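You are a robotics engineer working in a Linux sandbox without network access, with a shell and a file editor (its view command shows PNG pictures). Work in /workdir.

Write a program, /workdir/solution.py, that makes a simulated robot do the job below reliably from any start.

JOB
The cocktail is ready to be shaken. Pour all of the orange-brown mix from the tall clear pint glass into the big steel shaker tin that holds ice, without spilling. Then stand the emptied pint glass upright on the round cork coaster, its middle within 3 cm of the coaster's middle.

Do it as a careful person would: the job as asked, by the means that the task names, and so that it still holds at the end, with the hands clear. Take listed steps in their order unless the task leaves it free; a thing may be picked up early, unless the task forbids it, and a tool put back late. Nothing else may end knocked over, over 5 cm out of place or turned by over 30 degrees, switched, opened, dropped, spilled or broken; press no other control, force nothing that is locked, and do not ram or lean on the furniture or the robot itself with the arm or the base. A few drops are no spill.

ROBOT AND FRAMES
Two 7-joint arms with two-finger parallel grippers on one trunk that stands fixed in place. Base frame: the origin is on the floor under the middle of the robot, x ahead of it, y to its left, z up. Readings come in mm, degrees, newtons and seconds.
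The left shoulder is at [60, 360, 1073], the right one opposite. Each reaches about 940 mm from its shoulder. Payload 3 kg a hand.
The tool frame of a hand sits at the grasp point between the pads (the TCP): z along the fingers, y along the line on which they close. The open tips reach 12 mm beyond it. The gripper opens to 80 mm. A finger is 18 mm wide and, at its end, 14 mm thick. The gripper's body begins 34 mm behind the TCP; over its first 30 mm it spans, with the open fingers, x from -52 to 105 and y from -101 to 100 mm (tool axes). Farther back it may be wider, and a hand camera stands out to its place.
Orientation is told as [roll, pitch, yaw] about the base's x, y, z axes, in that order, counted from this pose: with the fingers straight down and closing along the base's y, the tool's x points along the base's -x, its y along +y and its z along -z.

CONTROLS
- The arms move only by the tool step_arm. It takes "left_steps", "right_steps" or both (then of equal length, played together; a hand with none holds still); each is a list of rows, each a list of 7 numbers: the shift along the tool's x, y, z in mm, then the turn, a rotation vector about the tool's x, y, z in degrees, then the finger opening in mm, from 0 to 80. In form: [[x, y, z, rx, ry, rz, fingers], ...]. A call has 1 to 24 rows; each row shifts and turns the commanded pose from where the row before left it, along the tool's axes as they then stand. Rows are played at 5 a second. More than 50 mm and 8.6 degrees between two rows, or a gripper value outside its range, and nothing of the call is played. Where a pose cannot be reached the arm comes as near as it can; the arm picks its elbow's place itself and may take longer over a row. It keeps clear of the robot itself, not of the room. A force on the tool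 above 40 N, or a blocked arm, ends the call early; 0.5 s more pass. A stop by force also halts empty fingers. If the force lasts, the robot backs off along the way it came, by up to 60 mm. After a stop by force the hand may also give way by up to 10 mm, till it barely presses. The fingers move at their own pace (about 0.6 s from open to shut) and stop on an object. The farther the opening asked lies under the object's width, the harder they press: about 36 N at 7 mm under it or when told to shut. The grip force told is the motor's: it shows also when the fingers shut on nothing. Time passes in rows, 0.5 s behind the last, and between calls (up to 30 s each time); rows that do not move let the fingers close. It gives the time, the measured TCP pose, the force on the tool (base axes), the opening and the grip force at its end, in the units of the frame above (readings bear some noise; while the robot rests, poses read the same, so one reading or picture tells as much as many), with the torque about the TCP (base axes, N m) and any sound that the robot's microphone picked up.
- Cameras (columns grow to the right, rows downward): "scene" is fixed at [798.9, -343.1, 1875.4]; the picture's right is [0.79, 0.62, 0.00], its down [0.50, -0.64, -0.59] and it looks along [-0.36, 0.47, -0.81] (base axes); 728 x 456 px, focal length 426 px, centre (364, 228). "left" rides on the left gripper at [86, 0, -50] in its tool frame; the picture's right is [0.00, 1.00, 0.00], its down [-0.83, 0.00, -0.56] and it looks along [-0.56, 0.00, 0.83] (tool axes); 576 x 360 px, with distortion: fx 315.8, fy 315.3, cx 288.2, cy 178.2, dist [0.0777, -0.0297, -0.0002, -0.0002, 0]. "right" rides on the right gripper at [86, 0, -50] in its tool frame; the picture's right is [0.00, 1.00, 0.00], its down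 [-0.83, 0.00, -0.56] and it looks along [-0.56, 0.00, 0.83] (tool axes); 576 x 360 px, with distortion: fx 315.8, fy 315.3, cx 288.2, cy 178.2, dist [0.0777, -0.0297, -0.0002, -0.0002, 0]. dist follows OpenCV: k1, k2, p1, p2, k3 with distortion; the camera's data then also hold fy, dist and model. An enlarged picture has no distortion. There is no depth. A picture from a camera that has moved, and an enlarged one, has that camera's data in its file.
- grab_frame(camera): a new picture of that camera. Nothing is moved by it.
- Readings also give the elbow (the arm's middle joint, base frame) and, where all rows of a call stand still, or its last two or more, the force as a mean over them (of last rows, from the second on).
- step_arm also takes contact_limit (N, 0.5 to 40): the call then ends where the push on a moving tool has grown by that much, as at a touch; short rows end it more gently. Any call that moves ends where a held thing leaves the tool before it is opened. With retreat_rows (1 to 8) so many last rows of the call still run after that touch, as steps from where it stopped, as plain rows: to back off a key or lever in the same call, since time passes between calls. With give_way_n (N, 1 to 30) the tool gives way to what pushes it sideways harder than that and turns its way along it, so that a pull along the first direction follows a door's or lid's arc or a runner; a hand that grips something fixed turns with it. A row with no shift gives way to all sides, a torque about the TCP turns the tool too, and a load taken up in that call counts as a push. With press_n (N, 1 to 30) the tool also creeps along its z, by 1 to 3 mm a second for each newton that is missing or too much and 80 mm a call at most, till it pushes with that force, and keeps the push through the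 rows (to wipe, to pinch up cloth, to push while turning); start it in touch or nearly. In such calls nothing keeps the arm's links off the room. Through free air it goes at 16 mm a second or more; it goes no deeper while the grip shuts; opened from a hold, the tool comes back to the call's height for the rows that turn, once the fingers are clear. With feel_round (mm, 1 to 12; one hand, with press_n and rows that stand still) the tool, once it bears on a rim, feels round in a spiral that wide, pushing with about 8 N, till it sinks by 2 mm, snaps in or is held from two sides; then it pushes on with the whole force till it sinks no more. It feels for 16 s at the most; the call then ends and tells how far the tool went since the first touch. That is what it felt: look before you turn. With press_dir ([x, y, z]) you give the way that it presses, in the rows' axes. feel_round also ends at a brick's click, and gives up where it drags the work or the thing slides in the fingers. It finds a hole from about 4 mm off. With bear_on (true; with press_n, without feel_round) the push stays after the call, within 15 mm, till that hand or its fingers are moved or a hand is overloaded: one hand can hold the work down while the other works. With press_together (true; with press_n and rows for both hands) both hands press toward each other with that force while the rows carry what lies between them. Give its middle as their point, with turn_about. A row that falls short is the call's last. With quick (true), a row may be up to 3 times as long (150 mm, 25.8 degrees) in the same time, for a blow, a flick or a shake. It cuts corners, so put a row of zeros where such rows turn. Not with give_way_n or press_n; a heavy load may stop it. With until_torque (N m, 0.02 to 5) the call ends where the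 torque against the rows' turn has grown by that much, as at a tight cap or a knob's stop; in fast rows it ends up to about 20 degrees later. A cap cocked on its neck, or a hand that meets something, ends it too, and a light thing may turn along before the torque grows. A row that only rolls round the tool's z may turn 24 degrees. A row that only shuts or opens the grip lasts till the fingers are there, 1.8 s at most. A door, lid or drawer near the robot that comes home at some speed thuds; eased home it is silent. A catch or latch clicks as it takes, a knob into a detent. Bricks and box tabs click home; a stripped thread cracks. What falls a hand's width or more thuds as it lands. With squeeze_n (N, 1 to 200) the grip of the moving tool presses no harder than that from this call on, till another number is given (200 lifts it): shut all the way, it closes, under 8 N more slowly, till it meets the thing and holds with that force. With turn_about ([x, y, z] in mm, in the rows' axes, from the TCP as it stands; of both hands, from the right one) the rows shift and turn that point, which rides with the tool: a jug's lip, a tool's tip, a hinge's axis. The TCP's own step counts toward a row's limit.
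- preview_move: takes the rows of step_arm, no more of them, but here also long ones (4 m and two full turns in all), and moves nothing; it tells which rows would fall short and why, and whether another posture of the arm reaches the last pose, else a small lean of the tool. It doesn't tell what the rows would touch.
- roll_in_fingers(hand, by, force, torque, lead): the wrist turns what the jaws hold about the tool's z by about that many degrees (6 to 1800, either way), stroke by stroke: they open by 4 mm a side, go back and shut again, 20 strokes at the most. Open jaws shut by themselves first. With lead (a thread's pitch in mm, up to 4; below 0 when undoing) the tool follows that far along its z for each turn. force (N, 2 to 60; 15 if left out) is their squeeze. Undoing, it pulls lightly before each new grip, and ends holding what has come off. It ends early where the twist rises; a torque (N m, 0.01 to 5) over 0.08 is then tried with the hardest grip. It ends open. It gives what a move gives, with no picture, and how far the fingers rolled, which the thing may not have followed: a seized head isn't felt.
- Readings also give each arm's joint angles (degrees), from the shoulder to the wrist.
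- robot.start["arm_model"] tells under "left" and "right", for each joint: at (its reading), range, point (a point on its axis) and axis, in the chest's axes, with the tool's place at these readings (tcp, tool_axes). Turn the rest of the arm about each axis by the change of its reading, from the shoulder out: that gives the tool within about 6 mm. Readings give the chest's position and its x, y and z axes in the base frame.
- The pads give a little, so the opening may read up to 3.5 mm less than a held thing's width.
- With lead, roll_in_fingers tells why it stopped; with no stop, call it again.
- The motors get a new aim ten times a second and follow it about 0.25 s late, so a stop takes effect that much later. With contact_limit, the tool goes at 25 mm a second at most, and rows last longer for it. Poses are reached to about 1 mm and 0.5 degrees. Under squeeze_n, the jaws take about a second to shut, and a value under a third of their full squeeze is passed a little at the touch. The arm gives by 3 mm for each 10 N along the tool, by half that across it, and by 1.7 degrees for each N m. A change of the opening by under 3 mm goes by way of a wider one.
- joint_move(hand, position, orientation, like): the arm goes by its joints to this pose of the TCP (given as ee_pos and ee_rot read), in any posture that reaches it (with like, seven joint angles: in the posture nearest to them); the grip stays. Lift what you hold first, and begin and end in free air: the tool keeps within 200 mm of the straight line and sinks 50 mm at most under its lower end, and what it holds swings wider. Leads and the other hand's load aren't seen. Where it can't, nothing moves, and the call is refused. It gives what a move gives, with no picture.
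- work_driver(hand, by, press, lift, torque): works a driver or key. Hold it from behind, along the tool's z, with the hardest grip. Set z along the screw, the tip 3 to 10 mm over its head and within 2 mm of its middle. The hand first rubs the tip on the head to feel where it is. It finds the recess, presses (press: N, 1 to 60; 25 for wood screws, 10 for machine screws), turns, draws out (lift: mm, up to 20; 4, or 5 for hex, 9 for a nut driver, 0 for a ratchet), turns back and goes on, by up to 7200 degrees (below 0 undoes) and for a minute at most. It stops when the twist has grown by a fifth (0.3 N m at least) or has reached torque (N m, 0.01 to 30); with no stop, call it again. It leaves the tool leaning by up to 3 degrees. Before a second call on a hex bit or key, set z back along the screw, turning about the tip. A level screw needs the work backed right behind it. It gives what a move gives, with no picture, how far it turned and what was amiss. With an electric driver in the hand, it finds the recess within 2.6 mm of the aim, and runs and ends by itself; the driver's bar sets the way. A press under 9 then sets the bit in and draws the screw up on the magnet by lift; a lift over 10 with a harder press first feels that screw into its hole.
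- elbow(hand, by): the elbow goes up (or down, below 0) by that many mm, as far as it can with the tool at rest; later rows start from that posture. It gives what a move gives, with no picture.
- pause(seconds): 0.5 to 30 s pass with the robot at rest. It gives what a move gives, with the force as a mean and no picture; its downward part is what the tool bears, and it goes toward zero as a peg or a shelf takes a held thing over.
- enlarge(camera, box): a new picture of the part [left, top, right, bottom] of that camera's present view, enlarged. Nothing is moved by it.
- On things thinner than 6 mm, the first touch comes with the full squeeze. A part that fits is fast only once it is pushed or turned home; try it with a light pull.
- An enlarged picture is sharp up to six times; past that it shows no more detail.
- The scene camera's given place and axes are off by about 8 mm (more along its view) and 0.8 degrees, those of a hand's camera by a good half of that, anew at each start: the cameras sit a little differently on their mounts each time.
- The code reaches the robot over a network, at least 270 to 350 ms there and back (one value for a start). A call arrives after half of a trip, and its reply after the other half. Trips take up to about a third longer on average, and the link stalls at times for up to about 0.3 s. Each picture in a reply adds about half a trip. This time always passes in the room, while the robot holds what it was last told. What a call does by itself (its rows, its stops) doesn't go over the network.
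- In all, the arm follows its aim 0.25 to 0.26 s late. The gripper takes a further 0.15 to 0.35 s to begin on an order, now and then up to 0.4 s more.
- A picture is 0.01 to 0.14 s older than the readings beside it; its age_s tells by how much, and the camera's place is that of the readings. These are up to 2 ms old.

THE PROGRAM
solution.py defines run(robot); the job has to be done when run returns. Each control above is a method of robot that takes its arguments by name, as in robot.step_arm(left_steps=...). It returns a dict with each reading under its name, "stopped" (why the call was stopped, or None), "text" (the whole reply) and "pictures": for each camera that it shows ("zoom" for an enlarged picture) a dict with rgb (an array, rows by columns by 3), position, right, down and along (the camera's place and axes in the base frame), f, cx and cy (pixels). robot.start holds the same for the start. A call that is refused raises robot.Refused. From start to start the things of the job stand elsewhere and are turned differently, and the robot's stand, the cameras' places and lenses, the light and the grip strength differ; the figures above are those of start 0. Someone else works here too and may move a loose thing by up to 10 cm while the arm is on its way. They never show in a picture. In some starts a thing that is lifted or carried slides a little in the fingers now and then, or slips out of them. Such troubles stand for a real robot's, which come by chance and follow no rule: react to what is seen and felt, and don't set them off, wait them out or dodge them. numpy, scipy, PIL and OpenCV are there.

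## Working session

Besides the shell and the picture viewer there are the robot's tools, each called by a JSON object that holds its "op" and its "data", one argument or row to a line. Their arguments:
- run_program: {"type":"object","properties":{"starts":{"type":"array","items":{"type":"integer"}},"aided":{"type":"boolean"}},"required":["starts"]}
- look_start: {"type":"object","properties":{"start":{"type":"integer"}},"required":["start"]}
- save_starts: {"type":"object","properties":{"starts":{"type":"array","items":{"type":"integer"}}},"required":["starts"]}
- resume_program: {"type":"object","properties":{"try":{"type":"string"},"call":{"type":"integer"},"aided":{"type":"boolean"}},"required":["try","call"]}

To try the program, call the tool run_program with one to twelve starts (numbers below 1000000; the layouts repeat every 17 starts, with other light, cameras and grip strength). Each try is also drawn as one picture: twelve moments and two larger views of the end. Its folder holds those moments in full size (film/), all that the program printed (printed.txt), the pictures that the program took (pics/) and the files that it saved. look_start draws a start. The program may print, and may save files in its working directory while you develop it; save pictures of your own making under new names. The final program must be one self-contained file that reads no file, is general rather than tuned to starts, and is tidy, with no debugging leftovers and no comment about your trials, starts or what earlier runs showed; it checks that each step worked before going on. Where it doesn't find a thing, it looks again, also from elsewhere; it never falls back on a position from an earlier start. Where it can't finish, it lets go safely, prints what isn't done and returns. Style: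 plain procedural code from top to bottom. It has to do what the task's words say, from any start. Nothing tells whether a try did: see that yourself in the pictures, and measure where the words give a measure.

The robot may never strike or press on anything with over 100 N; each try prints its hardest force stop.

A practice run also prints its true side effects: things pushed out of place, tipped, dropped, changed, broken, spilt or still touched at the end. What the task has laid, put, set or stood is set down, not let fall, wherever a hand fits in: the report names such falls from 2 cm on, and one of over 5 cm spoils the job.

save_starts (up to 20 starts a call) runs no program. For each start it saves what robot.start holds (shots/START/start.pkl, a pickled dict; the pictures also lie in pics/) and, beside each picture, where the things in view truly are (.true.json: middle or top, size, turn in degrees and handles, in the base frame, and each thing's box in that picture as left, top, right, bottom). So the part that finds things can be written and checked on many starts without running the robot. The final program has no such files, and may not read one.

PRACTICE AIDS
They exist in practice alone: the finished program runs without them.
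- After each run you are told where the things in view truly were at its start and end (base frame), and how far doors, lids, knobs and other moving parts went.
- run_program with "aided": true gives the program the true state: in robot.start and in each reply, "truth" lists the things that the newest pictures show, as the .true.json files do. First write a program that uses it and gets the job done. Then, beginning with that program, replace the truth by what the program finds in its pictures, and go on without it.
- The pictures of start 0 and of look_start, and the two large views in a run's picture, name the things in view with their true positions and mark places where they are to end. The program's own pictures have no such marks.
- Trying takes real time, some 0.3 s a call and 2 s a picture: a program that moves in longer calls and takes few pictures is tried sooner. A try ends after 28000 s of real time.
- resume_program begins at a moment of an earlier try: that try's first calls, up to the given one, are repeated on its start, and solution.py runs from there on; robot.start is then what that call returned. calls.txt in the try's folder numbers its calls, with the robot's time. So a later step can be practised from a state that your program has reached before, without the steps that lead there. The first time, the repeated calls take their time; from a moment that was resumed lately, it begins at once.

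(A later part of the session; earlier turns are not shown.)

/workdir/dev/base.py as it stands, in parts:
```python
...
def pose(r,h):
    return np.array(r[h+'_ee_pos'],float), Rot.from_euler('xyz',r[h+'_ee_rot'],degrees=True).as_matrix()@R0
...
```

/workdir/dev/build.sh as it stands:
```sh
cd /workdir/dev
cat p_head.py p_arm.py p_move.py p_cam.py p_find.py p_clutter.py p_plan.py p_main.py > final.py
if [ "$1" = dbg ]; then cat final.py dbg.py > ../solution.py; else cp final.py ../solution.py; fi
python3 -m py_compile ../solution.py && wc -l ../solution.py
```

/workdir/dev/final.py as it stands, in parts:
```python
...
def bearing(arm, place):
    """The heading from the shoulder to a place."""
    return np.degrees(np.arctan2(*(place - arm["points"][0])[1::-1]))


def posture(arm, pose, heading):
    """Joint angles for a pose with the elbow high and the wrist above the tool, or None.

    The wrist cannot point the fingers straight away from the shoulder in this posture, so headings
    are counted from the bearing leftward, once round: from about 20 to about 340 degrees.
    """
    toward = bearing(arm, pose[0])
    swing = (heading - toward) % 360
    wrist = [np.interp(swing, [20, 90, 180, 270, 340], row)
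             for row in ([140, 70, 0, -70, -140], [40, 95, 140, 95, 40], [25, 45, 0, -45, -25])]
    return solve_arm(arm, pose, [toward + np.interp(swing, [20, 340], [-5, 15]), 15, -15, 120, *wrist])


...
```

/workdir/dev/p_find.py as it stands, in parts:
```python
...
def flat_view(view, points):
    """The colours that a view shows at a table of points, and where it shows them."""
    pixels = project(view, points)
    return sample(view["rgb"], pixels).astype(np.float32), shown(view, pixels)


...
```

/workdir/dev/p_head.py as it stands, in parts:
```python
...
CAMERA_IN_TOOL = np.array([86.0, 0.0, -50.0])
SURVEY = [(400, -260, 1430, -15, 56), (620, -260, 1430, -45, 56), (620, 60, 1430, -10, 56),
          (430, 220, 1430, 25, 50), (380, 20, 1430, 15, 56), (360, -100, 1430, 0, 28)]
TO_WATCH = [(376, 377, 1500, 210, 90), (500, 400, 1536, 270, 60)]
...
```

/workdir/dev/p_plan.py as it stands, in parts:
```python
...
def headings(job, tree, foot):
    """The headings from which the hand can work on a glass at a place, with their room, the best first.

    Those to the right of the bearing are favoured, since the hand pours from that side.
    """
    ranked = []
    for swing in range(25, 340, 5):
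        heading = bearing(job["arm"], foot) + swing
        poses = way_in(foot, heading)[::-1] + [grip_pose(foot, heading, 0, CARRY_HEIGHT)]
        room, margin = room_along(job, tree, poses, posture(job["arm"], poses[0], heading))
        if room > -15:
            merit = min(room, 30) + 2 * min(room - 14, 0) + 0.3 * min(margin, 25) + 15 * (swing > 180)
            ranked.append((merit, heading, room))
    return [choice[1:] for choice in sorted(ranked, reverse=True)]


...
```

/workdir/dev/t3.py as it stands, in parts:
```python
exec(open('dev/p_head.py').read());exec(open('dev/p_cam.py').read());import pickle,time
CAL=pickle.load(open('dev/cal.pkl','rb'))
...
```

```bash
cd /workdir; cat dev/p_main.py; cat dev/dbg.py; cat dev/brief.py
```

```text
# ---------------------------------------------------------------- looking

def snap(robot, hand):
    return robot.grab_frame(camera=hand)["pictures"][hand]


def look(robot, job, hand):
    return camera(snap(robot, hand), job["mounts"][hand])


def look_closely(robot, job, place):
    """The watching camera's view of a place, enlarged three times."""
    size = np.array(job["watch"]["rgb"].shape[1::-1])
    corner = np.clip(project(job["watch"], place) - size / 6, 0, size - size / 3)
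    box = [int(v) for v in (*corner, *(corner + size / 3))]
    return camera(robot.enlarge(camera="left", box=box)["pictures"]["zoom"], job["mounts"]["left"])


def survey(robot, job):
    """Look over the counter: calibrate the hand cameras, find the things of the job and map the rest."""
    if not follow(robot, job, [camera_pose(*stand) for stand in TO_WATCH + [WATCH]], OPEN, hand="left"):
        raise RuntimeError("the left hand did not get to its lookout")
    left, right = [robot.start["pictures"]["left"], snap(robot, "left")], [robot.start["pictures"]["right"]]
    for shift in (0, 50):
        poses = [camera_pose(x + shift, y + shift, *rest) for x, y, *rest in SURVEY]
        for path in [way_to(job["arm"], job["right"], poses[0])] + [[pose] for pose in poses[1:]]:
            follow(robot, job, path, OPEN)
            right.append(snap(robot, "right"))
        specks = [features(picture) for picture in right]
        calibration = calibrate(right, specks)
        if calibration is None:
            continue
        job["counter"], mount = calibration
        views = [camera(picture, mount) for picture in right]
        job["mounts"] = {"right": mount, "left": locate_camera(left, views, specks, job["counter"])}
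        views += [camera(picture, job["mounts"]["left"]) for picture in left]
        middle = np.array([600.0, 0.0, job["counter"]])
        found = {name: find(name, views, middle, 450, True) for name in ("glass", "tin", "coaster")}
        if all(score > 1.5 * LIKELY for _, score in found.values()):
            job["watch"], job["clutter"] = views[-1], clutter_map(views, middle)
            for name, (place, _) in found.items():
                job[name] = place
                job["clutter"] = job["clutter"][apart(job["clutter"], place) > 60]
            return
    raise RuntimeError("the glass, the tin and the coaster were not all found")


def watch_from(robot, job, stand):
    if not is_at(job, camera_pose(*stand), "left"):
        follow(robot, job, [camera_pose(*stand)], OPEN, hand="left")


def look_for(robot, job, name, hand):
    """Find a thing anew, from more lookouts if need be; tell whether it stands where it stood.

    A sighting counts once it agrees with the thing's last place or with another sighting.
    """
    places, agreed = [job[name]], False
    for side, stand in [(hand, WATCH)] + [("left", stand) for stand in [WATCH] * (hand != "left") + LOOKOUTS]:
        watch_from(robot, job, stand)
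        place, score = find(name, [look(robot, job, side)], job[name], 130, job["full"])
        if score > LIKELY:
            agreed = apart(places, place).min() < SAME_PLACE
            places.append(place)
        if agreed:
            break
    watch_from(robot, job, WATCH)
    if not agreed:
        raise RuntimeError("the %s is not to be seen" % name)
    job[name] = places[-1]
    return apart(places[0], places[-1]) < SAME_PLACE


# ---------------------------------------------------------------- handling the glass

def sag(job):
    """How far the glass has slid down since it was gripped, told by its taper."""
    return (job["now"]["right_finger_gap"] - job["gap"]) * GLASS_HEIGHT / (2 * (GLASS_RIM - GLASS_FOOT))


def carry_height(job):
    return CARRY_HEIGHT + (max(sag(job), 0) if job["held"] else 0)


def holds_glass(job):
    """Whether the glass is in the fingers; once it has left them, it is to be sought below them."""
    if job["held"] and job["now"]["right_finger_gap"] < 2 * GLASS_FOOT:
        job["held"], job["glass"] = False, np.r_[job["right"][0][:2], job["counter"]]
    return job["held"]


def rise(robot, job):
    """Take the hand up to carrying height. An empty one opens and first draws back from the glass."""
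    place, rot = job["right"]
    if not holds_glass(job):
        set_fingers(robot, job, OPEN)
        ahead = np.cross(UP, rot[:, 1])
        to_go = np.clip(LOW[0] + GRIP_AHEAD - (job["glass"] - place) @ ahead, 0, LOW[0])
        if place[2] < job["counter"] + GLASS_HEIGHT + 20:
            place = place - ahead * to_go
            move(robot, job, [(place, rot)], OPEN, 5)
    height = max(place[2], job["counter"] + GRIP_HEIGHT + carry_height(job))
    move(robot, job, [(np.r_[place[:2], height], rot)], SHUT if job["held"] else OPEN, 25)


def close_in(robot, job, heading, blocked):
    """Bring the open fingers round the glass, looking at each stop; tell whether all was as planned."""
    if not look_for(robot, job, "glass", "right"):
        return False
    if not follow(robot, job, [grip_pose(job["glass"], heading, *HOVER)], OPEN, contact_limit=6):
        blocked.append(heading)
        return False
    rim, score = fit_rim(look(robot, job, "right"), job["glass"] + UP * GLASS_HEIGHT, SAME_PLACE)
    if score < 2 * LIKELY:
        return False
    job["glass"] = rim - UP * GLASS_HEIGHT
    near, low, under, grip = way_in(job["glass"], heading)[2:]
    if not follow(robot, job, [near, low], OPEN, contact_limit=6):
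        blocked.append(heading)
        return False
    if job["full"]:
        points = patch(job["glass"], 90, 2.0)
        place, score = peak(points, mix_score([look(robot, job, "right")], points, 2.0))
        if score < LIKELY or apart(place, job["glass"]) > 1.5 * SAME_PLACE:
            return False
    return follow(robot, job, [under, grip], OPEN, 6, contact_limit=6)


def lift(robot, job, heading, slide):
    """Shut the fingers and lift the glass to carrying height; tell whether it slid less than allowed."""
    set_fingers(robot, job, SHUT)
    job["gap"], job["rim_ahead"] = job["now"]["right_finger_gap"], GRIP_AHEAD
    job["held"] = job["gap"] > GRIP_WIDTH - 4
    for height, step in ((20, 8), (CARRY_HEIGHT, 25)):
        if not (job["held"] and follow(robot, job, [grip_pose(job["glass"], heading, 0, height)], SHUT, step)
                and holds_glass(job) and abs(sag(job)) < slide):
            return False
    return True


def set_down(robot, job, foot, heading):
    """Lower the held glass till it stands and open the fingers; tell whether it came to stand."""
    above = grip_pose(foot, heading, 0, 28 + sag(job))
    if job["right"][0][2] > above[0][2] and not follow(robot, job, [above], SHUT, contact_limit=6):
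        return False
    follow(robot, job, [grip_pose(foot, heading, 0, -26)], SHUT, 4, contact_limit=3)
    touch = job["right"][0][2] - foot[2] - GRIP_HEIGHT
    if not job["now"]["stopped"] or abs(touch - sag(job)) > 18:
        return False
    job["right"], job["glass"], job["held"] = grip_pose(foot, heading, 0, touch), foot, False
    set_fingers(robot, job, OPEN)
    # Lower down the glass is narrower, which gives the fingers room to leave it.
    move(robot, job, [grip_pose(foot, heading, 0, min(touch, UNDER[1]))], OPEN, 5)
    return True


def take_glass(robot, job):
    """Grip the glass and lift it; where it slides on the way up, put it back and grip it anew."""
    blocked = []
    for slide in (10, 10, 15, 20, 30, 30):
        heading = approach(robot, job, job["glass"], blocked)
        if close_in(robot, job, heading, blocked) and lift(robot, job, heading, slide):
            return
        if holds_glass(job) and not set_down(robot, job, job["glass"], heading) and holds_glass(job):
            break
        rise(robot, job)
    raise RuntimeError("the glass could not be taken")


def coaster_below(robot, job):
    """Whether the hand's camera, looking through the held glass, shows the coaster still in its place."""
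    place, score = find("coaster", [look(robot, job, "right")], job["coaster"], 130, False)
    return score > LIKELY / 2 and apart(place, job["coaster"]) < SAME_PLACE


def stand_glass(robot, job):
    """Stand the glass on the coaster and see that it stands there; if it is off, set it right."""
    blocked, just_seen = [], False
    for _ in range(TRIES):
        if not job["held"]:
            take_glass(robot, job)
        foot = job["coaster"] + UP * COASTER_HEIGHT
        heading = approach(robot, job, foot, blocked)
        near = grip_pose(foot, heading, NEAR[0], NEAR[1] + max(sag(job), 0))
        if not follow(robot, job, [near], SHUT, contact_limit=6):
            blocked.append(heading)
        elif just_seen or coaster_below(robot, job):
            set_down(robot, job, foot, heading)
        rise(robot, job)
        if job["held"]:
            just_seen = look_for(robot, job, "coaster", "left")
            continue
        move(robot, job, [grip_pose(job["glass"], heading, *HIGH)], OPEN)
        look_for(robot, job, "glass", "right")
        look_for(robot, job, "coaster", "right")
        if apart(job["glass"], job["coaster"]) < 20:
            return
    raise RuntimeError("the glass did not come to stand on the coaster")


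# ---------------------------------------------------------------- pouring

def pour_pose(job, aim, tilt):
    """The tool's pose that brings the glass's lip over the tin as the glass tilts to the left.

    An aim is the tin's place and the hand's heading.
    """
    tin, heading = aim
    ahead, left = level(heading), level(heading + 90)
    short = np.interp(tilt, [0, 30, 62], [100, 65, 20])
    over = np.interp(tilt, [0, 45, 75, 100, 105, 135], [70, 50, 24, 16, 16, 28]) + max(sag(job), 0) / 2
    lip = tin + UP * (TIN_HEIGHT + over) - left * short - ahead * 4
    to_lip = ahead * job["rim_ahead"] + left * GLASS_RIM + UP * (GLASS_HEIGHT - GRIP_HEIGHT - sag(job))
    roll = turn(-ahead, tilt)
    return lip - roll @ to_lip, roll @ facing(heading)


def carry_to_tin(robot, job):
    """Bring the glass upright beside the tin, at a heading from which the hand can pour; give the heading."""
    for swing in POUR_SWINGS:
        heading = bearing(job["arm"], job["tin"]) + swing
        stops = [pour_pose(job, (job["tin"], heading), tilt) for tilt in np.linspace(0, EMPTIED, 6)]
        above = np.r_[stops[0][0][:2], job["counter"] + GRIP_HEIGHT + carry_height(job)], stops[0][1]
        way = way_to(job["arm"], job["right"], above)
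        if reachable(robot, job, way, stops):
            move(robot, job, way, SHUT)
            return heading
    raise RuntimeError("the hand cannot pour where the tin stands")


def tilt_through(robot, job, aim, tilts, step=25.0):
    return holds_glass(job) and follow(robot, job, [pour_pose(job, aim, tilt) for tilt in tilts], SHUT, step)


def tilt_back(robot, job, aim, goal):
    """Right the glass from its present tilt to a smaller one."""
    across = job["right"][1][:, 1]
    tilt = np.degrees(np.arctan2(across @ UP, across @ level(aim[1] - 90)))
    return tilt_through(robot, job, aim, [*np.arange(tilt - 3, goal, -6), goal])


def look_into_glass(robot, job):
    """Measure where the poised glass's rim is in the hand; tell whether the glass shows mix."""
    place, rot = tool_pose(job["now"])
    axes = rot @ facing(0).T
    foot = np.array([GRIP_AHEAD, 0, -GRIP_HEIGHT - sag(job)])
    guess = place + axes @ (foot + UP * GLASS_HEIGHT)
    view = look_closely(robot, job, guess)
    rim, score = fit_rim(view, guess, 30, axes)
    if score > 2 * LIKELY:
        job["rim_ahead"] = (rim - place) @ axes[:, 0]
    bottom = place + patch(foot + UP * 20, 22, 2.0) @ axes.T
    return mix_colour(flat_view(view, bottom)[0]).mean() > 0.15


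def pour_once(robot, job, aim):
    """Poise the glass, line it up with the tin and tip it out; tell whether it is empty then."""
    if not tilt_through(robot, job, aim, TILT_IN):
        return False
    look_into_glass(robot, job)
    if not (tilt_through(robot, job, aim, [POISED], 5) and look_for(robot, job, "tin", "left")
            and tilt_through(robot, job, aim, TILT_OVER)):
        return False
    job["now"] = robot.pause(seconds=2)
    return tilt_back(robot, job, aim, POISED) and not look_into_glass(robot, job)


def pour(robot, job):
    """Empty the glass into the tin, and end with it upright at carrying height."""
    for _ in range(TRIES):
        heading = carry_to_tin(robot, job)
        if look_for(robot, job, "tin", "left"):
            aim = job["tin"], heading
            try:
                job["full"] = not pour_once(robot, job, aim)
            finally:
                tilt_back(robot, job, aim, 0)
            rise(robot, job)
        if not job["held"]:
            raise RuntimeError("the glass slipped out of the fingers")
        if not job["full"]:
            return
    raise RuntimeError("the glass could not be emptied")


# ---------------------------------------------------------------- the job

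def let_go(robot, job):
    """Stand a held glass back where it was taken from, and leave the hand open and clear."""
    rise(robot, job)
    if job["held"]:
        set_down(robot, job, job["glass"], approach(robot, job, job["glass"], []))
        rise(robot, job)
    if job["held"]:
        raise RuntimeError("the glass found no footing")


def run(robot):
    job = {"now": robot.start, "arm": arm_model(robot.start), "held": False, "full": True,
           "right": tool_pose(robot.start), "left": tool_pose(robot.start, "left")}
    try:
        survey(robot, job)
        take_glass(robot, job)
        pour(robot, job)
        stand_glass(robot, job)
        print("The mix is in the tin and the glass stands on the coaster.")
    except (RuntimeError, robot.Refused) as trouble:
        print("Not done: %sstanding the glass on the coaster (%s)." % ("pouring the mix, " * job["full"], trouble))
        try:
            if "glass" in job:
                let_go(robot, job)
        except (RuntimeError, robot.Refused) as trouble:
            print("Not done: letting go (%s)." % trouble)


# ======== development logging
import pickle, time
LOG=[];TXT=open('log.txt','w');JOB={}
def say(*a): print(*a,file=TXT,flush=True)
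def _r(v):
    if isinstance(v,(tuple,list)): return [_r(x) for x in v]
    if isinstance(v,(np.ndarray,float,np.floating)): return np.round(v,2).tolist()
    return v
def _wrap(name,show=lambda a:''):
    f=globals()[name]
    def g(*a,**k):
        job=next((x for x in a if isinstance(x,dict) and 'now' in x),None)
        if job: JOB['j']=job
        r=f(*a,**k);n=JOB['j']['now']
        say('%5.1f'%n['time_s'],name,show(a),'->',_r(r) if not isinstance(r,dict) else '',*(['gap',n['right_finger_gap'],'err',_r(n['right_ee_pos']-JOB['j']['right'][0]),'F',n['right_force'],'q',[round(v) for v in n['right_joint angles']],n['stopped']] if job else []))
        if isinstance(r,dict) and 'rgb' in r: LOG.append(dict(tag='%d'%n['time_s'],cam=name if len(a)<3 or not isinstance(a[2],str) else a[2],pic=r,now={k:v for k,v in n.items() if k!='pictures'},job={k:v for k,v in JOB['j'].items() if k in('glass','tin','coaster','gap','rim_ahead','right','counter')}))
        return r
    globals()[name]=g
_wrap('follow',lambda a:(len(a[2]),_r(a[2][-1][0])));_wrap('find',lambda a:a[0]);_wrap('fit_rim',lambda a:_r(a[1]));_wrap('look',lambda a:a[2]);_wrap('look_closely')
_wrap('approach',lambda a:'bearing %.0f'%bearing(a[1]['arm'],a[2]))
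for _n in('reachable','look_for','close_in','lift','set_down','look_into_glass','carry_to_tin','coaster_below','set_fingers','survey'): _wrap(_n)
_headings=headings
def headings(job,tree,foot):
    r=_headings(job,tree,foot);say('headings',[(round(h-bearing(job['arm'],foot)),round(m)) for h,m in r[:5]]);return r
ROOM=[];_room=room_along
def room_along(job,tree,poses,joints):
    r=_room(job,tree,poses,joints)
    if isinstance(joints,list): say('room',_r(r),joints);ROOM.append((poses,joints,r,job['tin']))
    return r
_run=run
def run(robot):
    try: _run(robot)
    finally: pickle.dump(dict(log=LOG,room=ROOM,job={k:v for k,v in JOB['j'].items() if k!='now'}),open('log.pkl','wb'))
import sys,glob,re
for d in sorted(p for q in sys.argv[1:] for p in glob.glob(f'/workdir/runs/{q}*')):
    L=open(d+'/log.txt').read().splitlines();o=[];gaps=[]
    for l in L:
        w=l.split()
        if w[0]=='headings': o.append('H'+''.join(l.split('[')[1].split(')')[0].split())+')');continue
        if w[0]=='room': o.append('R%.0f'%float(w[1][1:-1]));continue
        m=re.search(r'gap ([\d.]+)',l)
        if m and w[1]=='follow' and float(m[1])<79.75 and (not gaps or abs(gaps[-1]-float(m[1]))>.35): gaps.append(float(m[1]));o.append('<%s>'%m[1])
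        if w[1] in('find','fit_rim'): o.append((w[2][0] if w[1]=='find' else 'r')+re.search(r'\], (-?[\d.]+)\]',l)[1])
        elif w[1] in('reachable','look_for','close_in','lift','set_down','coaster_below') and '-> False' in l: o.append('NO_'+w[1])
        elif w[1]=='follow' and '-> False' in l and 'as much as was asked' not in l: o.append('FAIL@'+w[0]+l[-80:])
        elif w[1]=='follow' and '-> False' in l: o.append('touch')
        elif w[1]=='close_in': o.append('e'+re.search(r'err (\[.*?\])',l)[1].replace(' ',''))
        elif w[1]=='look_into_glass': o.append('mix' if '-> True' in l else 'empty')
    print(d.split('/')[-1][4:],*o)
```

```bash
cd /workdir; python3 - <<'E'
import re
def sub(f,a,b):
    s=open(f).read(); assert s.count(a)==1,(f,a,s.count(a)); open(f,'w').write(s.replace(a,b))
sub('dev/p_main.py',"flat_view(view, bottom)[0]).mean() > 0.15","flat_view(view, bottom)[0]).mean() > 0.25")
sub('dev/p_head.py',"""SURVEY = [(400, -260, 1430, -15, 56), (620, -260, 1430, -45, 56), (620, 60, 1430, -10, 56),
          (430, 220, 1430, 25, 50), (380, 20, 1430, 15, 56), (360, -100, 1430, 0, 28)]""",
"""SURVEY = [(340, -430, 1430, -45, 56), (400, -260, 1430, -15, 56), (620, -260, 1430, -45, 56), (620, 60, 1430, -10, 56),
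          (430, 220, 1430, 25, 50), (380, 20, 1430, 15, 56), (360, -100, 1430, 0, 28)]""")
sub('dev/p_arm.py',"""    toward = bearing(arm, pose[0])
    swing = (heading - toward) % 360
""","""    swing = (heading - bearing(arm, pose[0])) % 360
""")
sub('dev/p_arm.py',"[toward + np.interp(swing, [20, 340], [-5, 15]), 15, -15, 120, *wrist]","[bearing(arm, pose[0] - 210 * pose[1][:, 2]) - 5, 15, 8, 120, *wrist]")
sub('dev/p_plan.py',"if room > -15:","if room > -5:")
E
sh dev/build.sh dbg; rm -rf __pycache__; cat dev/t19.py; cat dev/lib.py
```

```text
934 ../solution.py
exec(open('dev/lib.py').read())
ims=[]
for r in runs(*sys.argv[1:]):
    D=load(r);o=[]
    for k,l in enumerate(l for l in D['log'] if l['cam']=='look_closely'):
        place,rot=tool_pose(l['now']);axes=rot@facing(0).T;sag=(l['now']['right_finger_gap']-l['job']['gap'])/.19
        P=place+patch(np.array([6,0,-60-sag]),22,2.)@axes.T;c=flat_view(l['pic'],P)[0];o.append('%.2f'%mix_colour(c).mean())
        im=l['pic']['rgb'].copy();px=project(l['pic'],P[[0,0,-1,-1],[0,-1,-1,0]]);cv2.polylines(im,[px.astype(np.int32)],True,(0,255,0),1)
        cv2.putText(im,r[4:]+' '+o[-1],(5,26),0,0.9,(0,255,0),2)
        if k==1 or len(sys.argv)<3: ims.append(cv2.resize(im[40:320,140:440],(255,238),interpolation=cv2.INTER_AREA))
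    print(r,o)
while len(ims)%6: ims.append(ims[0]*0)
cv2.imwrite('dev/v.png',np.vstack([np.hstack(ims[i:i+6]) for i in range(0,len(ims),6)])[...,::-1])
import pickle,glob,time,os,sys
for f in ('head','arm','move','cam','find','clutter','plan'): exec(open(f'/workdir/dev/p_{f}.py').read())
np.set_printoptions(linewidth=220,suppress=True,precision=1)
def load(r): return pickle.load(open(f'/workdir/runs/{r}/log.pkl','rb'))
def runs(*pats): return sorted(os.path.basename(p) for q in pats for p in glob.glob(f'/workdir/runs/{q}*'))
def tagged(D,tag,cam=None): return [l for l in D['log'] if l['tag'].split()[0].rstrip('0123456789')==tag and (cam is None or l['cam']==cam)]
def survey(D): return [D['start']['pictures']['right']]+[l['pic'] for l in tagged(D,'survey')],[D['start']['pictures']['left'],tagged(D,'park')[0]['pic']]
CAL=pickle.load(open('/workdir/dev/cal2.pkl','rb')) if os.path.exists('/workdir/dev/cal2.pkl') else {}
def views_of(r,D):
    z,m,ml=CAL[r];P,L=survey(D);return z,[camera(p,m) for p in P],[camera(p,ml) for p in L]
```

{"op": "run_program", "data": {
  "starts": [121]
}}

```text
start 121: the program ran to its end; ended at 207 s after 79 calls; force stops 0; side effects: none; picture: runs/018_start121/film.png
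truly, at the start (base frame, mm): pint mixing glass middle [441.0, -7.0, 983.0], turned -56.0 degrees; steel shaker tin middle [625.0, 215.0, 999.0], turned 90.0 degrees; coaster middle [562.0, -214.0, 913.0], turned -143.0 degrees; bottle cap middle [380.0, 428.0, 1163.0], turned 68.0 degrees; bottle cap middle [480.0, 478.0, 1206.0], turned 60.0 degrees; ice cube middle [617.0, 219.0, 1049.0], turned 173.0 degrees; ice cube middle [607.0, 192.0, 1040.0], turned -134.0 degrees; bottle cap middle [365.0, 538.0, 1136.0], turned 75.0 degrees; ice cube middle [609.0, 240.0, 1034.0], turned 122.0 degrees; ice cube middle [631.0, 219.0, 1029.0], turned 40.0 degrees; ice cube middle [651.0, 218.0, 1019.0], turned 52.0 degrees
truly, at the end (base frame, mm): pint mixing glass middle [564.0, -214.0, 989.0], turned 16.0 degrees; steel shaker tin middle [625.0, 215.0, 999.0], turned 90.0 degrees; coaster middle [561.0, -214.0, 913.0], turned -143.0 degrees; bottle cap middle [480.0, 478.0, 1206.0], turned 60.0 degrees; bottle cap middle [380.0, 428.0, 1163.0], turned 68.0 degrees; syrup shot glass middle [431.0, -211.0, 943.0], turned 62.0 degrees; small rocks glass middle [384.0, -156.0, 949.0], turned 102.0 degrees; bottle cap middle [365.0, 538.0, 1136.0], turned 75.0 degrees; bottle cap middle [490.0, 600.0, 1116.0], turned 70.0 degrees; ice cube middle [607.0, 192.0, 1040.0], turned -133.0 degrees; coil cocktail strainer middle [551.0, -437.0, 917.0], turned -89.0 degrees; small rocks glass middle [388.0, -345.0, 949.0], turned 120.0 degrees; ice cube middle [639.0, 193.0, 1008.0], turned -49.0 degrees; ice cube middle [617.0, 219.0, 1049.0], turned 172.0 degrees; ice cube middle [597.0, 215.0, 1034.0], turned -155.0 degrees; bottle cap middle [590.0, 515.0, 1061.0],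 turned 65.0 degrees
The mix is in the tin and the glass stands on the coaster.
```

```bash
cd /workdir; python3 dev/brief.py 018; cat runs/018_start121/log.txt | cut -c1-210 | head -120
```

```text
start121 g0.7 t1.07 c0.9 H(125,31) R17 g0.96 r1.25 e[-0.16,1.4,0.67] <79.1> NO_lift touch H(125,31) R13 g0.95 r1.24 e[-0.36,0.88,0.37] <75.8> t0.96 <76.6> r1.21 mix t0.9 r1.22 empty H(235,31) R35 c0.25 touch g0.86 c0.69
  5.0 follow (3, [510.49, 451.83, 1452.76]) -> True gap 80.2 err [0.1, 0.2, -0.1] F [-0.3, 0.5, -0.3] q [2, -19, -1, 87, 0, 112, 0] None
 12.7 follow (26, [309.36, -399.36, 1340.46]) -> True gap 80.2 err [-1.06, -0.14, -1.06] F [-0.7, 0.4, -0.5] q [28, -65, -4, 135, -36, 96, -117] None
 15.0 follow (1, [358.14, -248.78, 1340.46]) -> True gap 80.2 err [0.26, -0.42, -0.56] F [-0.3, -0.3, -0.2] q [42, -54, -3, 133, -30, 82, -126] None
 17.8 follow (1, [589.36, -229.36, 1340.46]) -> True gap 80.2 err [-0.36, 0.06, 0.04] F [0.4, 0.9, -1.2] q [32, -10, -6, 97, -33, 81, -108] None
 20.9 follow (1, [577.32, 67.53, 1340.46]) -> True gap 80.2 err [-0.72, 0.37, 1.14] F [0.5, 0.5, -0.6] q [42, 12, 7, 72, -30, 78, -120] None
 23.6 follow (1, [399.42, 205.74, 1336.42]) -> True gap 80.2 err [1.78, -1.54, -0.52] F [0.1, -0.5, 0.4] q [48, 2, 16, 90, -29, 59, -132] None
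 26.1 follow (1, [338.14, 8.78, 1340.46]) -> True gap 80.2 err [0.36, -1.18, -0.56] F [0.5, 0.0, -0.7] q [51, -30, 8, 119, -20, 67, -133] None
 28.5 follow (1, [363.77, -100.0, 1330.59]) -> True gap 80.2 err [-0.37, 1.3, 0.41] F [0.2, 0.6, -0.4] q [37, -50, 12, 142, -46, 49, -112] None
 28.5 find glass -> [[442.0, -10.0, 910.53], 0.7]
 28.5 find tin -> [[626.0, 214.0, 910.53], 1.07]
 28.5 find coaster -> [[562.0, -214.0, 910.53], 0.9]
 28.5 survey  -> None gap 80.2 err [-0.37, 1.3, 0.41] F [0.2, 0.6, -0.4] q [37, -50, 12, 142, -46, 49, -112] None
headings [(125, 31), (120, 32), (115, 31), (130, 25), (110, 23)]
 59.7 reachable  -> True gap 80.2 err [0.03, 2.0, 0.21] F [1.2, 0.0, 0.2] q [47, -48, 6, 141, -53, 55, -108] None
 71.8 follow (31, [516.2, -26.44, 1205.53]) -> True gap 80.2 err [-1.0, 2.84, -0.43] F [0.7, 0.7, -0.3] q [13, 35, 15, 58, 37, 132, 56] None
room [16.83, 45.25] [12.8, 35.3, 15.1, 58.0, 37.0, 131.6, 55.4]
 72.9 approach bearing 43 -> 167.51 gap 80.2 err [-1.0, 2.34, -0.33] F [-0.5, 0.0, 0.2] q [13, 35, 15, 58, 37, 132, 55] None
 72.9 look right ->  gap 80.2 err [-1.0, 2.34, -0.33] F [-0.5, 0.0, 0.2] q [13, 35, 15, 58, 37, 132, 55] None
 72.9 find glass -> [[442.0, -8.0, 910.53], 0.96]
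 72.9 look_for  -> True gap 80.2 err [-1.0, 2.34, -0.33] F [-0.5, 0.0, 0.2] q [13, 35, 15, 58, 37, 132, 55] None
 79.6 follow (1, [511.32, -23.36, 1080.53]) -> True gap 80.2 err [-2.82, 3.76, 0.07] F [-0.3, 0.0, 0.8] q [11, 42, 15, 70, 39, 127, 48] None
 79.6 look right ->  gap 80.2 err [-2.82, 3.76, 0.07] F [-0.3, 0.0, 0.8] q [11, 42, 15, 70, 39, 127, 48] None
 79.6 fit_rim [442.0, -8.0, 1057.53] -> [[442.0, -8.0, 1057.53], 1.25]
 85.3 follow (2, [501.56, -21.2, 979.53]) -> True gap 80.2 err [-1.06, 1.6, 1.27] F [-1.2, 0.4, -0.2] q [11, 54, 16, 70, 40, 127, 44] None
 85.3 look right ->  gap 80.2 err [-1.06, 1.6, 1.27] F [-1.2, 0.4, -0.2] q [11, 54, 16, 70, 40, 127, 44] None
 89.5 follow (2, [447.86, -9.3, 990.53]) -> True gap 80.2 err [-0.16, 1.4, 0.67] F [-0.4, 0.6, 0.0] q [12, 44, 16, 86, 41, 121, 40] None
 89.5 close_in  -> True gap 80.2 err [-0.16, 1.4, 0.67] F [-0.4, 0.6, 0.0] q [12, 44, 16, 86, 41, 121, 40] None
 91.3 set_fingers  -> None gap 76.1 err [-0.26, 1.3, 0.67] F [0.3, 0.6, 0.2] q [12, 44, 16, 86, 41, 121, 40] None
 93.5 follow (1, [447.86, -9.3, 1010.53]) -> True gap 79.1 err [-0.16, 0.7, -0.73] F [0.0, 0.2, 0.3] q [12, 42, 17, 86, 42, 122, 42] None
 93.5 lift  -> False gap 79.1 err [-0.16, 0.7, -0.73] F [0.0, 0.2, 0.3] q [12, 42, 17, 86, 42, 122, 42] None
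 95.0 follow (1, [447.86, -9.3, 964.53]) -> False gap 79.1 err [0.0, 0.0, 0.0] F [0.6, -0.8, 0.5] q [12, 42, 17, 86, 42, 122, 42] stopped in row 3 (right hand): the force on the tool changed by as much as was a
 96.5 set_fingers  -> None gap 79.9 err [-0.06, 0.9, 0.0] F [0.8, 0.7, 0.4] q [12, 43, 17, 86, 42, 122, 42] None
 98.7 follow (1, [447.86, -9.3, 979.53]) -> True gap 79.9 err [-0.26, 1.3, 0.97] F [0.2, -0.3, 0.0] q [12, 45, 16, 86, 40, 120, 40] None
 98.7 set_down  -> True gap 79.9 err [-0.26, 1.3, 0.97] F [0.2, -0.3, 0.0] q [12, 45, 16, 86, 40, 120, 40] None
100.2 set_fingers  -> None gap 79.9 err [-0.26, 1.3, 1.17] F [-0.4, -0.2, 0.3] q [12, 45, 16, 86, 40, 120, 40] None
103.5 follow (1, [501.56, -21.2, 979.53]) -> True gap 79.9 err [-1.36, 1.0, 0.97] F [-0.9, -1.0, 0.0] q [11, 54, 16, 70, 40, 127, 44] None
106.3 follow (1, [501.56, -21.2, 1195.53]) -> True gap 79.9 err [1.24, 0.9, 0.17] F [0.0, -0.7, -0.9] q [7, 42, 21, 63, 54, 138, 66] None
headings [(125, 31), (120, 32), (115, 32), (130, 25), (110, 24)]
107.6 reachable  -> True gap 79.9 err [1.24, 0.9, -0.23] F [0.3, -0.2, 0.3] q [7, 42, 21, 63, 54, 138, 66] None
112.3 follow (4, [516.25, -24.23, 1205.53]) -> True gap 79.9 err [0.45, -0.47, 0.67] F [-0.4, 0.3, 0.0] q [12, 36, 17, 57, 36, 132, 56] None
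room [13.25, 44.7] [11.5, 35.9, 17.3, 57.3, 36.2, 131.5, 56.1]
113.5 approach bearing 43 -> 167.67 gap 79.9 err [0.55, -0.47, 0.57] F [-0.7, -0.6, -0.2] q [12, 36, 17, 57, 36, 132, 56] None
113.5 look right ->  gap 79.9 err [0.55, -0.47, 0.57] F [-0.7, -0.6, -0.2] q [12, 36, 17, 57, 36, 132, 56] None
113.5 find glass -> [[442.0, -8.0, 910.53], 0.95]
113.5 look_for  -> True gap 79.9 err [0.55, -0.47, 0.57] F [-0.7, -0.6, -0.2] q [12, 36, 17, 57, 36, 132, 56] None
120.1 follow (1, [511.36, -23.16, 1080.53]) -> True gap 79.9 err [-0.46, 0.46, 0.87] F [0.1, -0.3, -0.4] q [10, 43, 17, 69, 38, 127, 48] None
120.1 look right ->  gap 79.9 err [-0.46, 0.46, 0.87] F [0.1, -0.3, -0.4] q [10, 43, 17, 69, 38, 127, 48] None
120.1 fit_rim [442.0, -8.0, 1057.53] -> [[442.7, -7.3, 1057.53], 1.24]
125.7 follow (2, [502.29, -20.33, 979.53]) -> True gap 79.9 err [0.41, 0.63, 1.07] F [0.5, -0.4, -0.5] q [10, 55, 17, 69, 39, 127, 45] None
125.7 look right ->  gap 79.9 err [0.41, 0.63, 1.07] F [0.5, -0.4, -0.5] q [10, 55, 17, 69, 39, 127, 45] None
129.9 follow (2, [448.56, -8.58, 990.53]) -> True gap 79.9 err [-0.36, 0.88, 0.37] F [0.6, -0.5, 0.1] q [11, 44, 18, 86, 40, 120, 41] None
129.9 close_in  -> True gap 79.9 err [-0.36, 0.88, 0.37] F [0.6, -0.5, 0.1] q [11, 44, 18, 86, 40, 120, 41] None
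131.6 set_fingers  -> None gap 75.8 err [-0.36, 0.88, 0.27] F [-0.4, 0.3, 0.7] q [11, 44, 18, 86, 40, 120, 41] None
133.2 follow (1, [448.56, -8.58, 1010.53]) -> True gap 75.8 err [-0.06, 0.08, 1.87] F [0.1, 0.8, -4.9] q [10, 42, 18, 86, 41, 122, 42] None
135.8 follow (1, [448.56, -8.58, 1195.53]) -> True gap 75.9 err [-1.46, -0.62, 3.57] F [0.2, 0.6, -5.3] q [7, 31, 22, 80, 54, 133, 59] None
135.8 lift  -> True gap 75.9 err [-1.46, -0.62, 3.57] F [0.2, 0.6, -5.3] q [7, 31, 22, 80, 54, 133, 59] None
135.8 reachable  -> True gap 75.9 err [-1.46, -0.62, 3.57] F [0.2, 0.6, -5.3] q [7, 31, 22, 80, 54, 133, 59] None
145.5 follow (36, [649.55, 72.09, 1196.05]) -> True gap 75.6 err [-1.35, 2.01, -1.05] F [-0.4, 0.2, -4.5] q [-4, 15, 47, 107, -130, 40, -52] None
145.5 carry_to_tin  -> 373.41 gap 75.6 err [-1.35, 2.01, -1.05] F [-0.4, 0.2, -4.5] q [-4, 15, 47, 107, -130, 40, -52] None
145.5 look left ->  gap 75.6 err [-1.35, 2.01, -1.05] F [-0.4, 0.2, -4.5] q [-4, 15, 47, 107, -130, 40, -52] None
145.5 find tin -> [[624.0, 216.0, 910.53], 0.96]
145.5 look_for  -> True gap 75.6 err [-1.35, 2.01, -1.05] F [-0.4, 0.2, -4.5] q [-4, 15, 47, 107, -130, 40, -52] None
151.1 follow (16, [638.27, 113.01, 1129.18]) -> True gap 76.6 err [-0.17, 0.59, 0.02] F [0.0, -0.7, -4.5] q [11, 22, 38, 107, -132, 53, -108] None
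151.1 look_closely  ->  gap 76.6 err [-0.17, 0.59, 0.02] F [0.0, -0.7, -4.5] q [11, 22, 38, 107, -132, 53, -108] None
151.1 fit_rim [631.32, 167.85, 1160.67] -> [[635.83, 167.13, 1163.69], 1.21]
151.1 look_into_glass  -> True gap 76.6 err [-0.17, 0.59, 0.02] F [0.0, -0.7, -4.5] q [11, 22, 38, 107, -132, 53, -108] None
153.1 follow (1, [633.13, 116.46, 1133.9]) -> True gap 76.6 err [-0.43, 0.84, 0.2] F [-0.8, -0.4, -4.5] q [11, 21, 38, 107, -131, 53, -109] None
153.1 look left ->  gap 76.6 err [-0.43, 0.84, 0.2] F [-0.8, -0.4, -4.5] q [11, 21, 38, 107, -131, 53, -109] None
153.1 find tin -> [[626.0, 214.0, 910.53], 0.9]
153.1 look_for  -> True gap 76.6 err [-0.43, 0.84, 0.2] F [-0.8, -0.4, -4.5] q [11, 21, 38, 107, -131, 53, -109] None
156.8 follow (11, [617.99, 179.98, 1193.79]) -> True gap 76.6 err [-0.79, 1.22, 0.01] F [-0.3, -0.1, -4.5] q [23, 23, 32, 98, -128, 56, -189] None
163.6 follow (14, [633.13, 116.46, 1133.9]) -> True gap 76.6 err [-1.03, 0.94, -0.1] F [-0.2, -0.1, -3.3] q [12, 21, 38, 107, -131, 54, -109] None
163.6 look_closely  ->  gap 76.6 err [-1.03, 0.94, -0.1] F [-0.2, -0.1, -3.3] q [12, 21, 38, 107, -131, 54, -109] None
163.6 fit_rim [625.4, 171.77, 1165.09] -> [[631.41, 170.68, 1169.33], 1.22]
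163.6 look_into_glass  -> False gap 76.6 err [-1.03, 0.94, -0.1] F [-0.2, -0.1, -3.3] q [12, 21, 38, 107, -131, 54, -109] None
167.4 follow (11, [642.1, 72.79, 1097.83]) -> True gap 76.6 err [-0.5, 1.41, 0.37] F [0.0, -1.6, -3.6] q [-2, 22, 47, 113, -141, 50, -43] None
169.4 follow (1, [642.1, 72.79, 1199.73]) -> True gap 76.6 err [-1.0, 1.81, 0.47] F [0.6, -0.4, -2.9] q [-4, 13, 47, 108, -130, 40, -52] None
headings [(235, 31), (230, 38), (255, 22), (250, 22), (240, 18)]
170.7 reachable  -> True gap 76.6 err [-1.1, 2.01, 0.27] F [0.1, 0.3, -3.6] q [-4, 13, 47, 108, -130, 40, -52] None
177.3 follow (15, [586.45, -142.04, 1205.73]) -> True gap 76.6 err [-0.45, 1.04, -1.63] F [0.3, -1.3, -3.9] q [26, 49, 30, 52, -87, 156, -64] None
room [34.71, 26.52] [30.3, 47.3, 20.2, 52.5, -79.9, 152.4, -64.5]
178.8 approach bearing 16 -> 251.23 gap 76.6 err [0.05, 0.44, -1.63] F [0.4, 0.4, -3.9] q [30, 47, 20, 52, -80, 152, -64] None
186.3 follow (1, [581.62, -156.24, 1045.73]) -> True gap 76.6 err [-0.32, 2.14, -1.43] F [-0.7, 0.4, -4.3] q [25, 51, 23, 66, -62, 144, -39] None
186.3 look right ->  gap 76.6 err [-0.32, 2.14, -1.43] F [-0.7, 0.4, -4.3] q [25, 51, 23, 66, -62, 144, -39] None
186.3 find coaster -> [[556.0, -208.0, 910.53], 0.25]
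186.3 coaster_below  -> True gap 76.6 err [-0.32, 2.14, -1.43] F [-0.7, 0.4, -4.3] q [25, 51, 23, 66, -62, 144, -39] None
190.2 follow (1, [563.93, -208.32, 1028.73]) -> True gap 76.6 err [1.07, 1.72, -0.83] F [0.2, -0.2, -4.1] q [18, 43, 24, 82, -58, 137, -33] None
192.7 follow (1, [563.93, -208.32, 970.53]) -> False gap 76.6 err [0.0, 0.0, 0.0] F [-0.2, 0.3, -3.6] q [18, 45, 23, 82, -57, 135, -31] stopped in row 9 (right hand): the force on the tool changed by as much as
194.2 set_fingers  -> None gap 80.1 err [0.17, 0.52, 0.4] F [1.2, -0.1, -0.5] q [18, 45, 23, 83, -57, 135, -31] None
196.1 follow (1, [563.93, -208.32, 985.53]) -> True gap 80.1 err [-0.63, 1.02, -0.23] F [-0.1, 0.1, -0.6] q [18, 47, 23, 82, -56, 134, -29] None
196.1 set_down  -> True gap 80.1 err [-0.63, 1.02, -0.23] F [-0.1, 0.1, -0.6] q [18, 47, 23, 82, -56, 134, -29] None
197.5 set_fingers  -> None gap 80.1 err [-0.63, 1.02, -0.13] F [0.5, 0.0, -0.2] q [18, 47, 23, 82, -56, 134, -29] None
201.1 follow (1, [581.62, -156.24, 985.53]) -> True gap 80.1 err [0.08, 1.14, -0.53] F [-0.6, -0.3, -0.4] q [25, 56, 21, 66, -59, 140, -34] None
203.9 follow (1, [581.62, -156.24, 1195.53]) -> True gap 80.1 err [0.48, 0.64, -0.03] F [0.0, -0.9, -0.1] q [29, 43, 19, 60, -74, 150, -60] None
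205.8 follow (1, [586.45, -142.04, 1211.53]) -> True gap 80.1 err [0.55, 0.94, 0.47] F [0.1, -0.2, 0.0] q [24, 39, 26, 51, -57, 142, -49] None
205.8 look right ->  gap 80.1 err [0.55, 0.94, 0.47] F [0.1, -0.2, 0.0] q [24, 39, 26, 51, -57, 142, -49] None
205.8 find glass -> [[564.0, -216.0, 916.53], 0.86]
205.8 look_for  -> True gap 80.1 err [0.55, 0.94, 0.47] F [0.1, -0.2, 0.0] q [24, 39, 26, 51, -57, 142, -49] None
205.8 look right ->  gap 80.1 err [0.55, 0.94, 0.47] F [0.1, -0.2, 0.0] q [24, 39, 26, 51, -57, 142, -49] None
205.8 find coaster -> [[562.0, -212.0, 910.53], 0.69]
205.8 look_for  -> True gap 80.1 err [0.55, 0.94, 0.47] F [0.1, -0.2, 0.0] q [24, 39, 26, 51, -57, 142, -49] None
```

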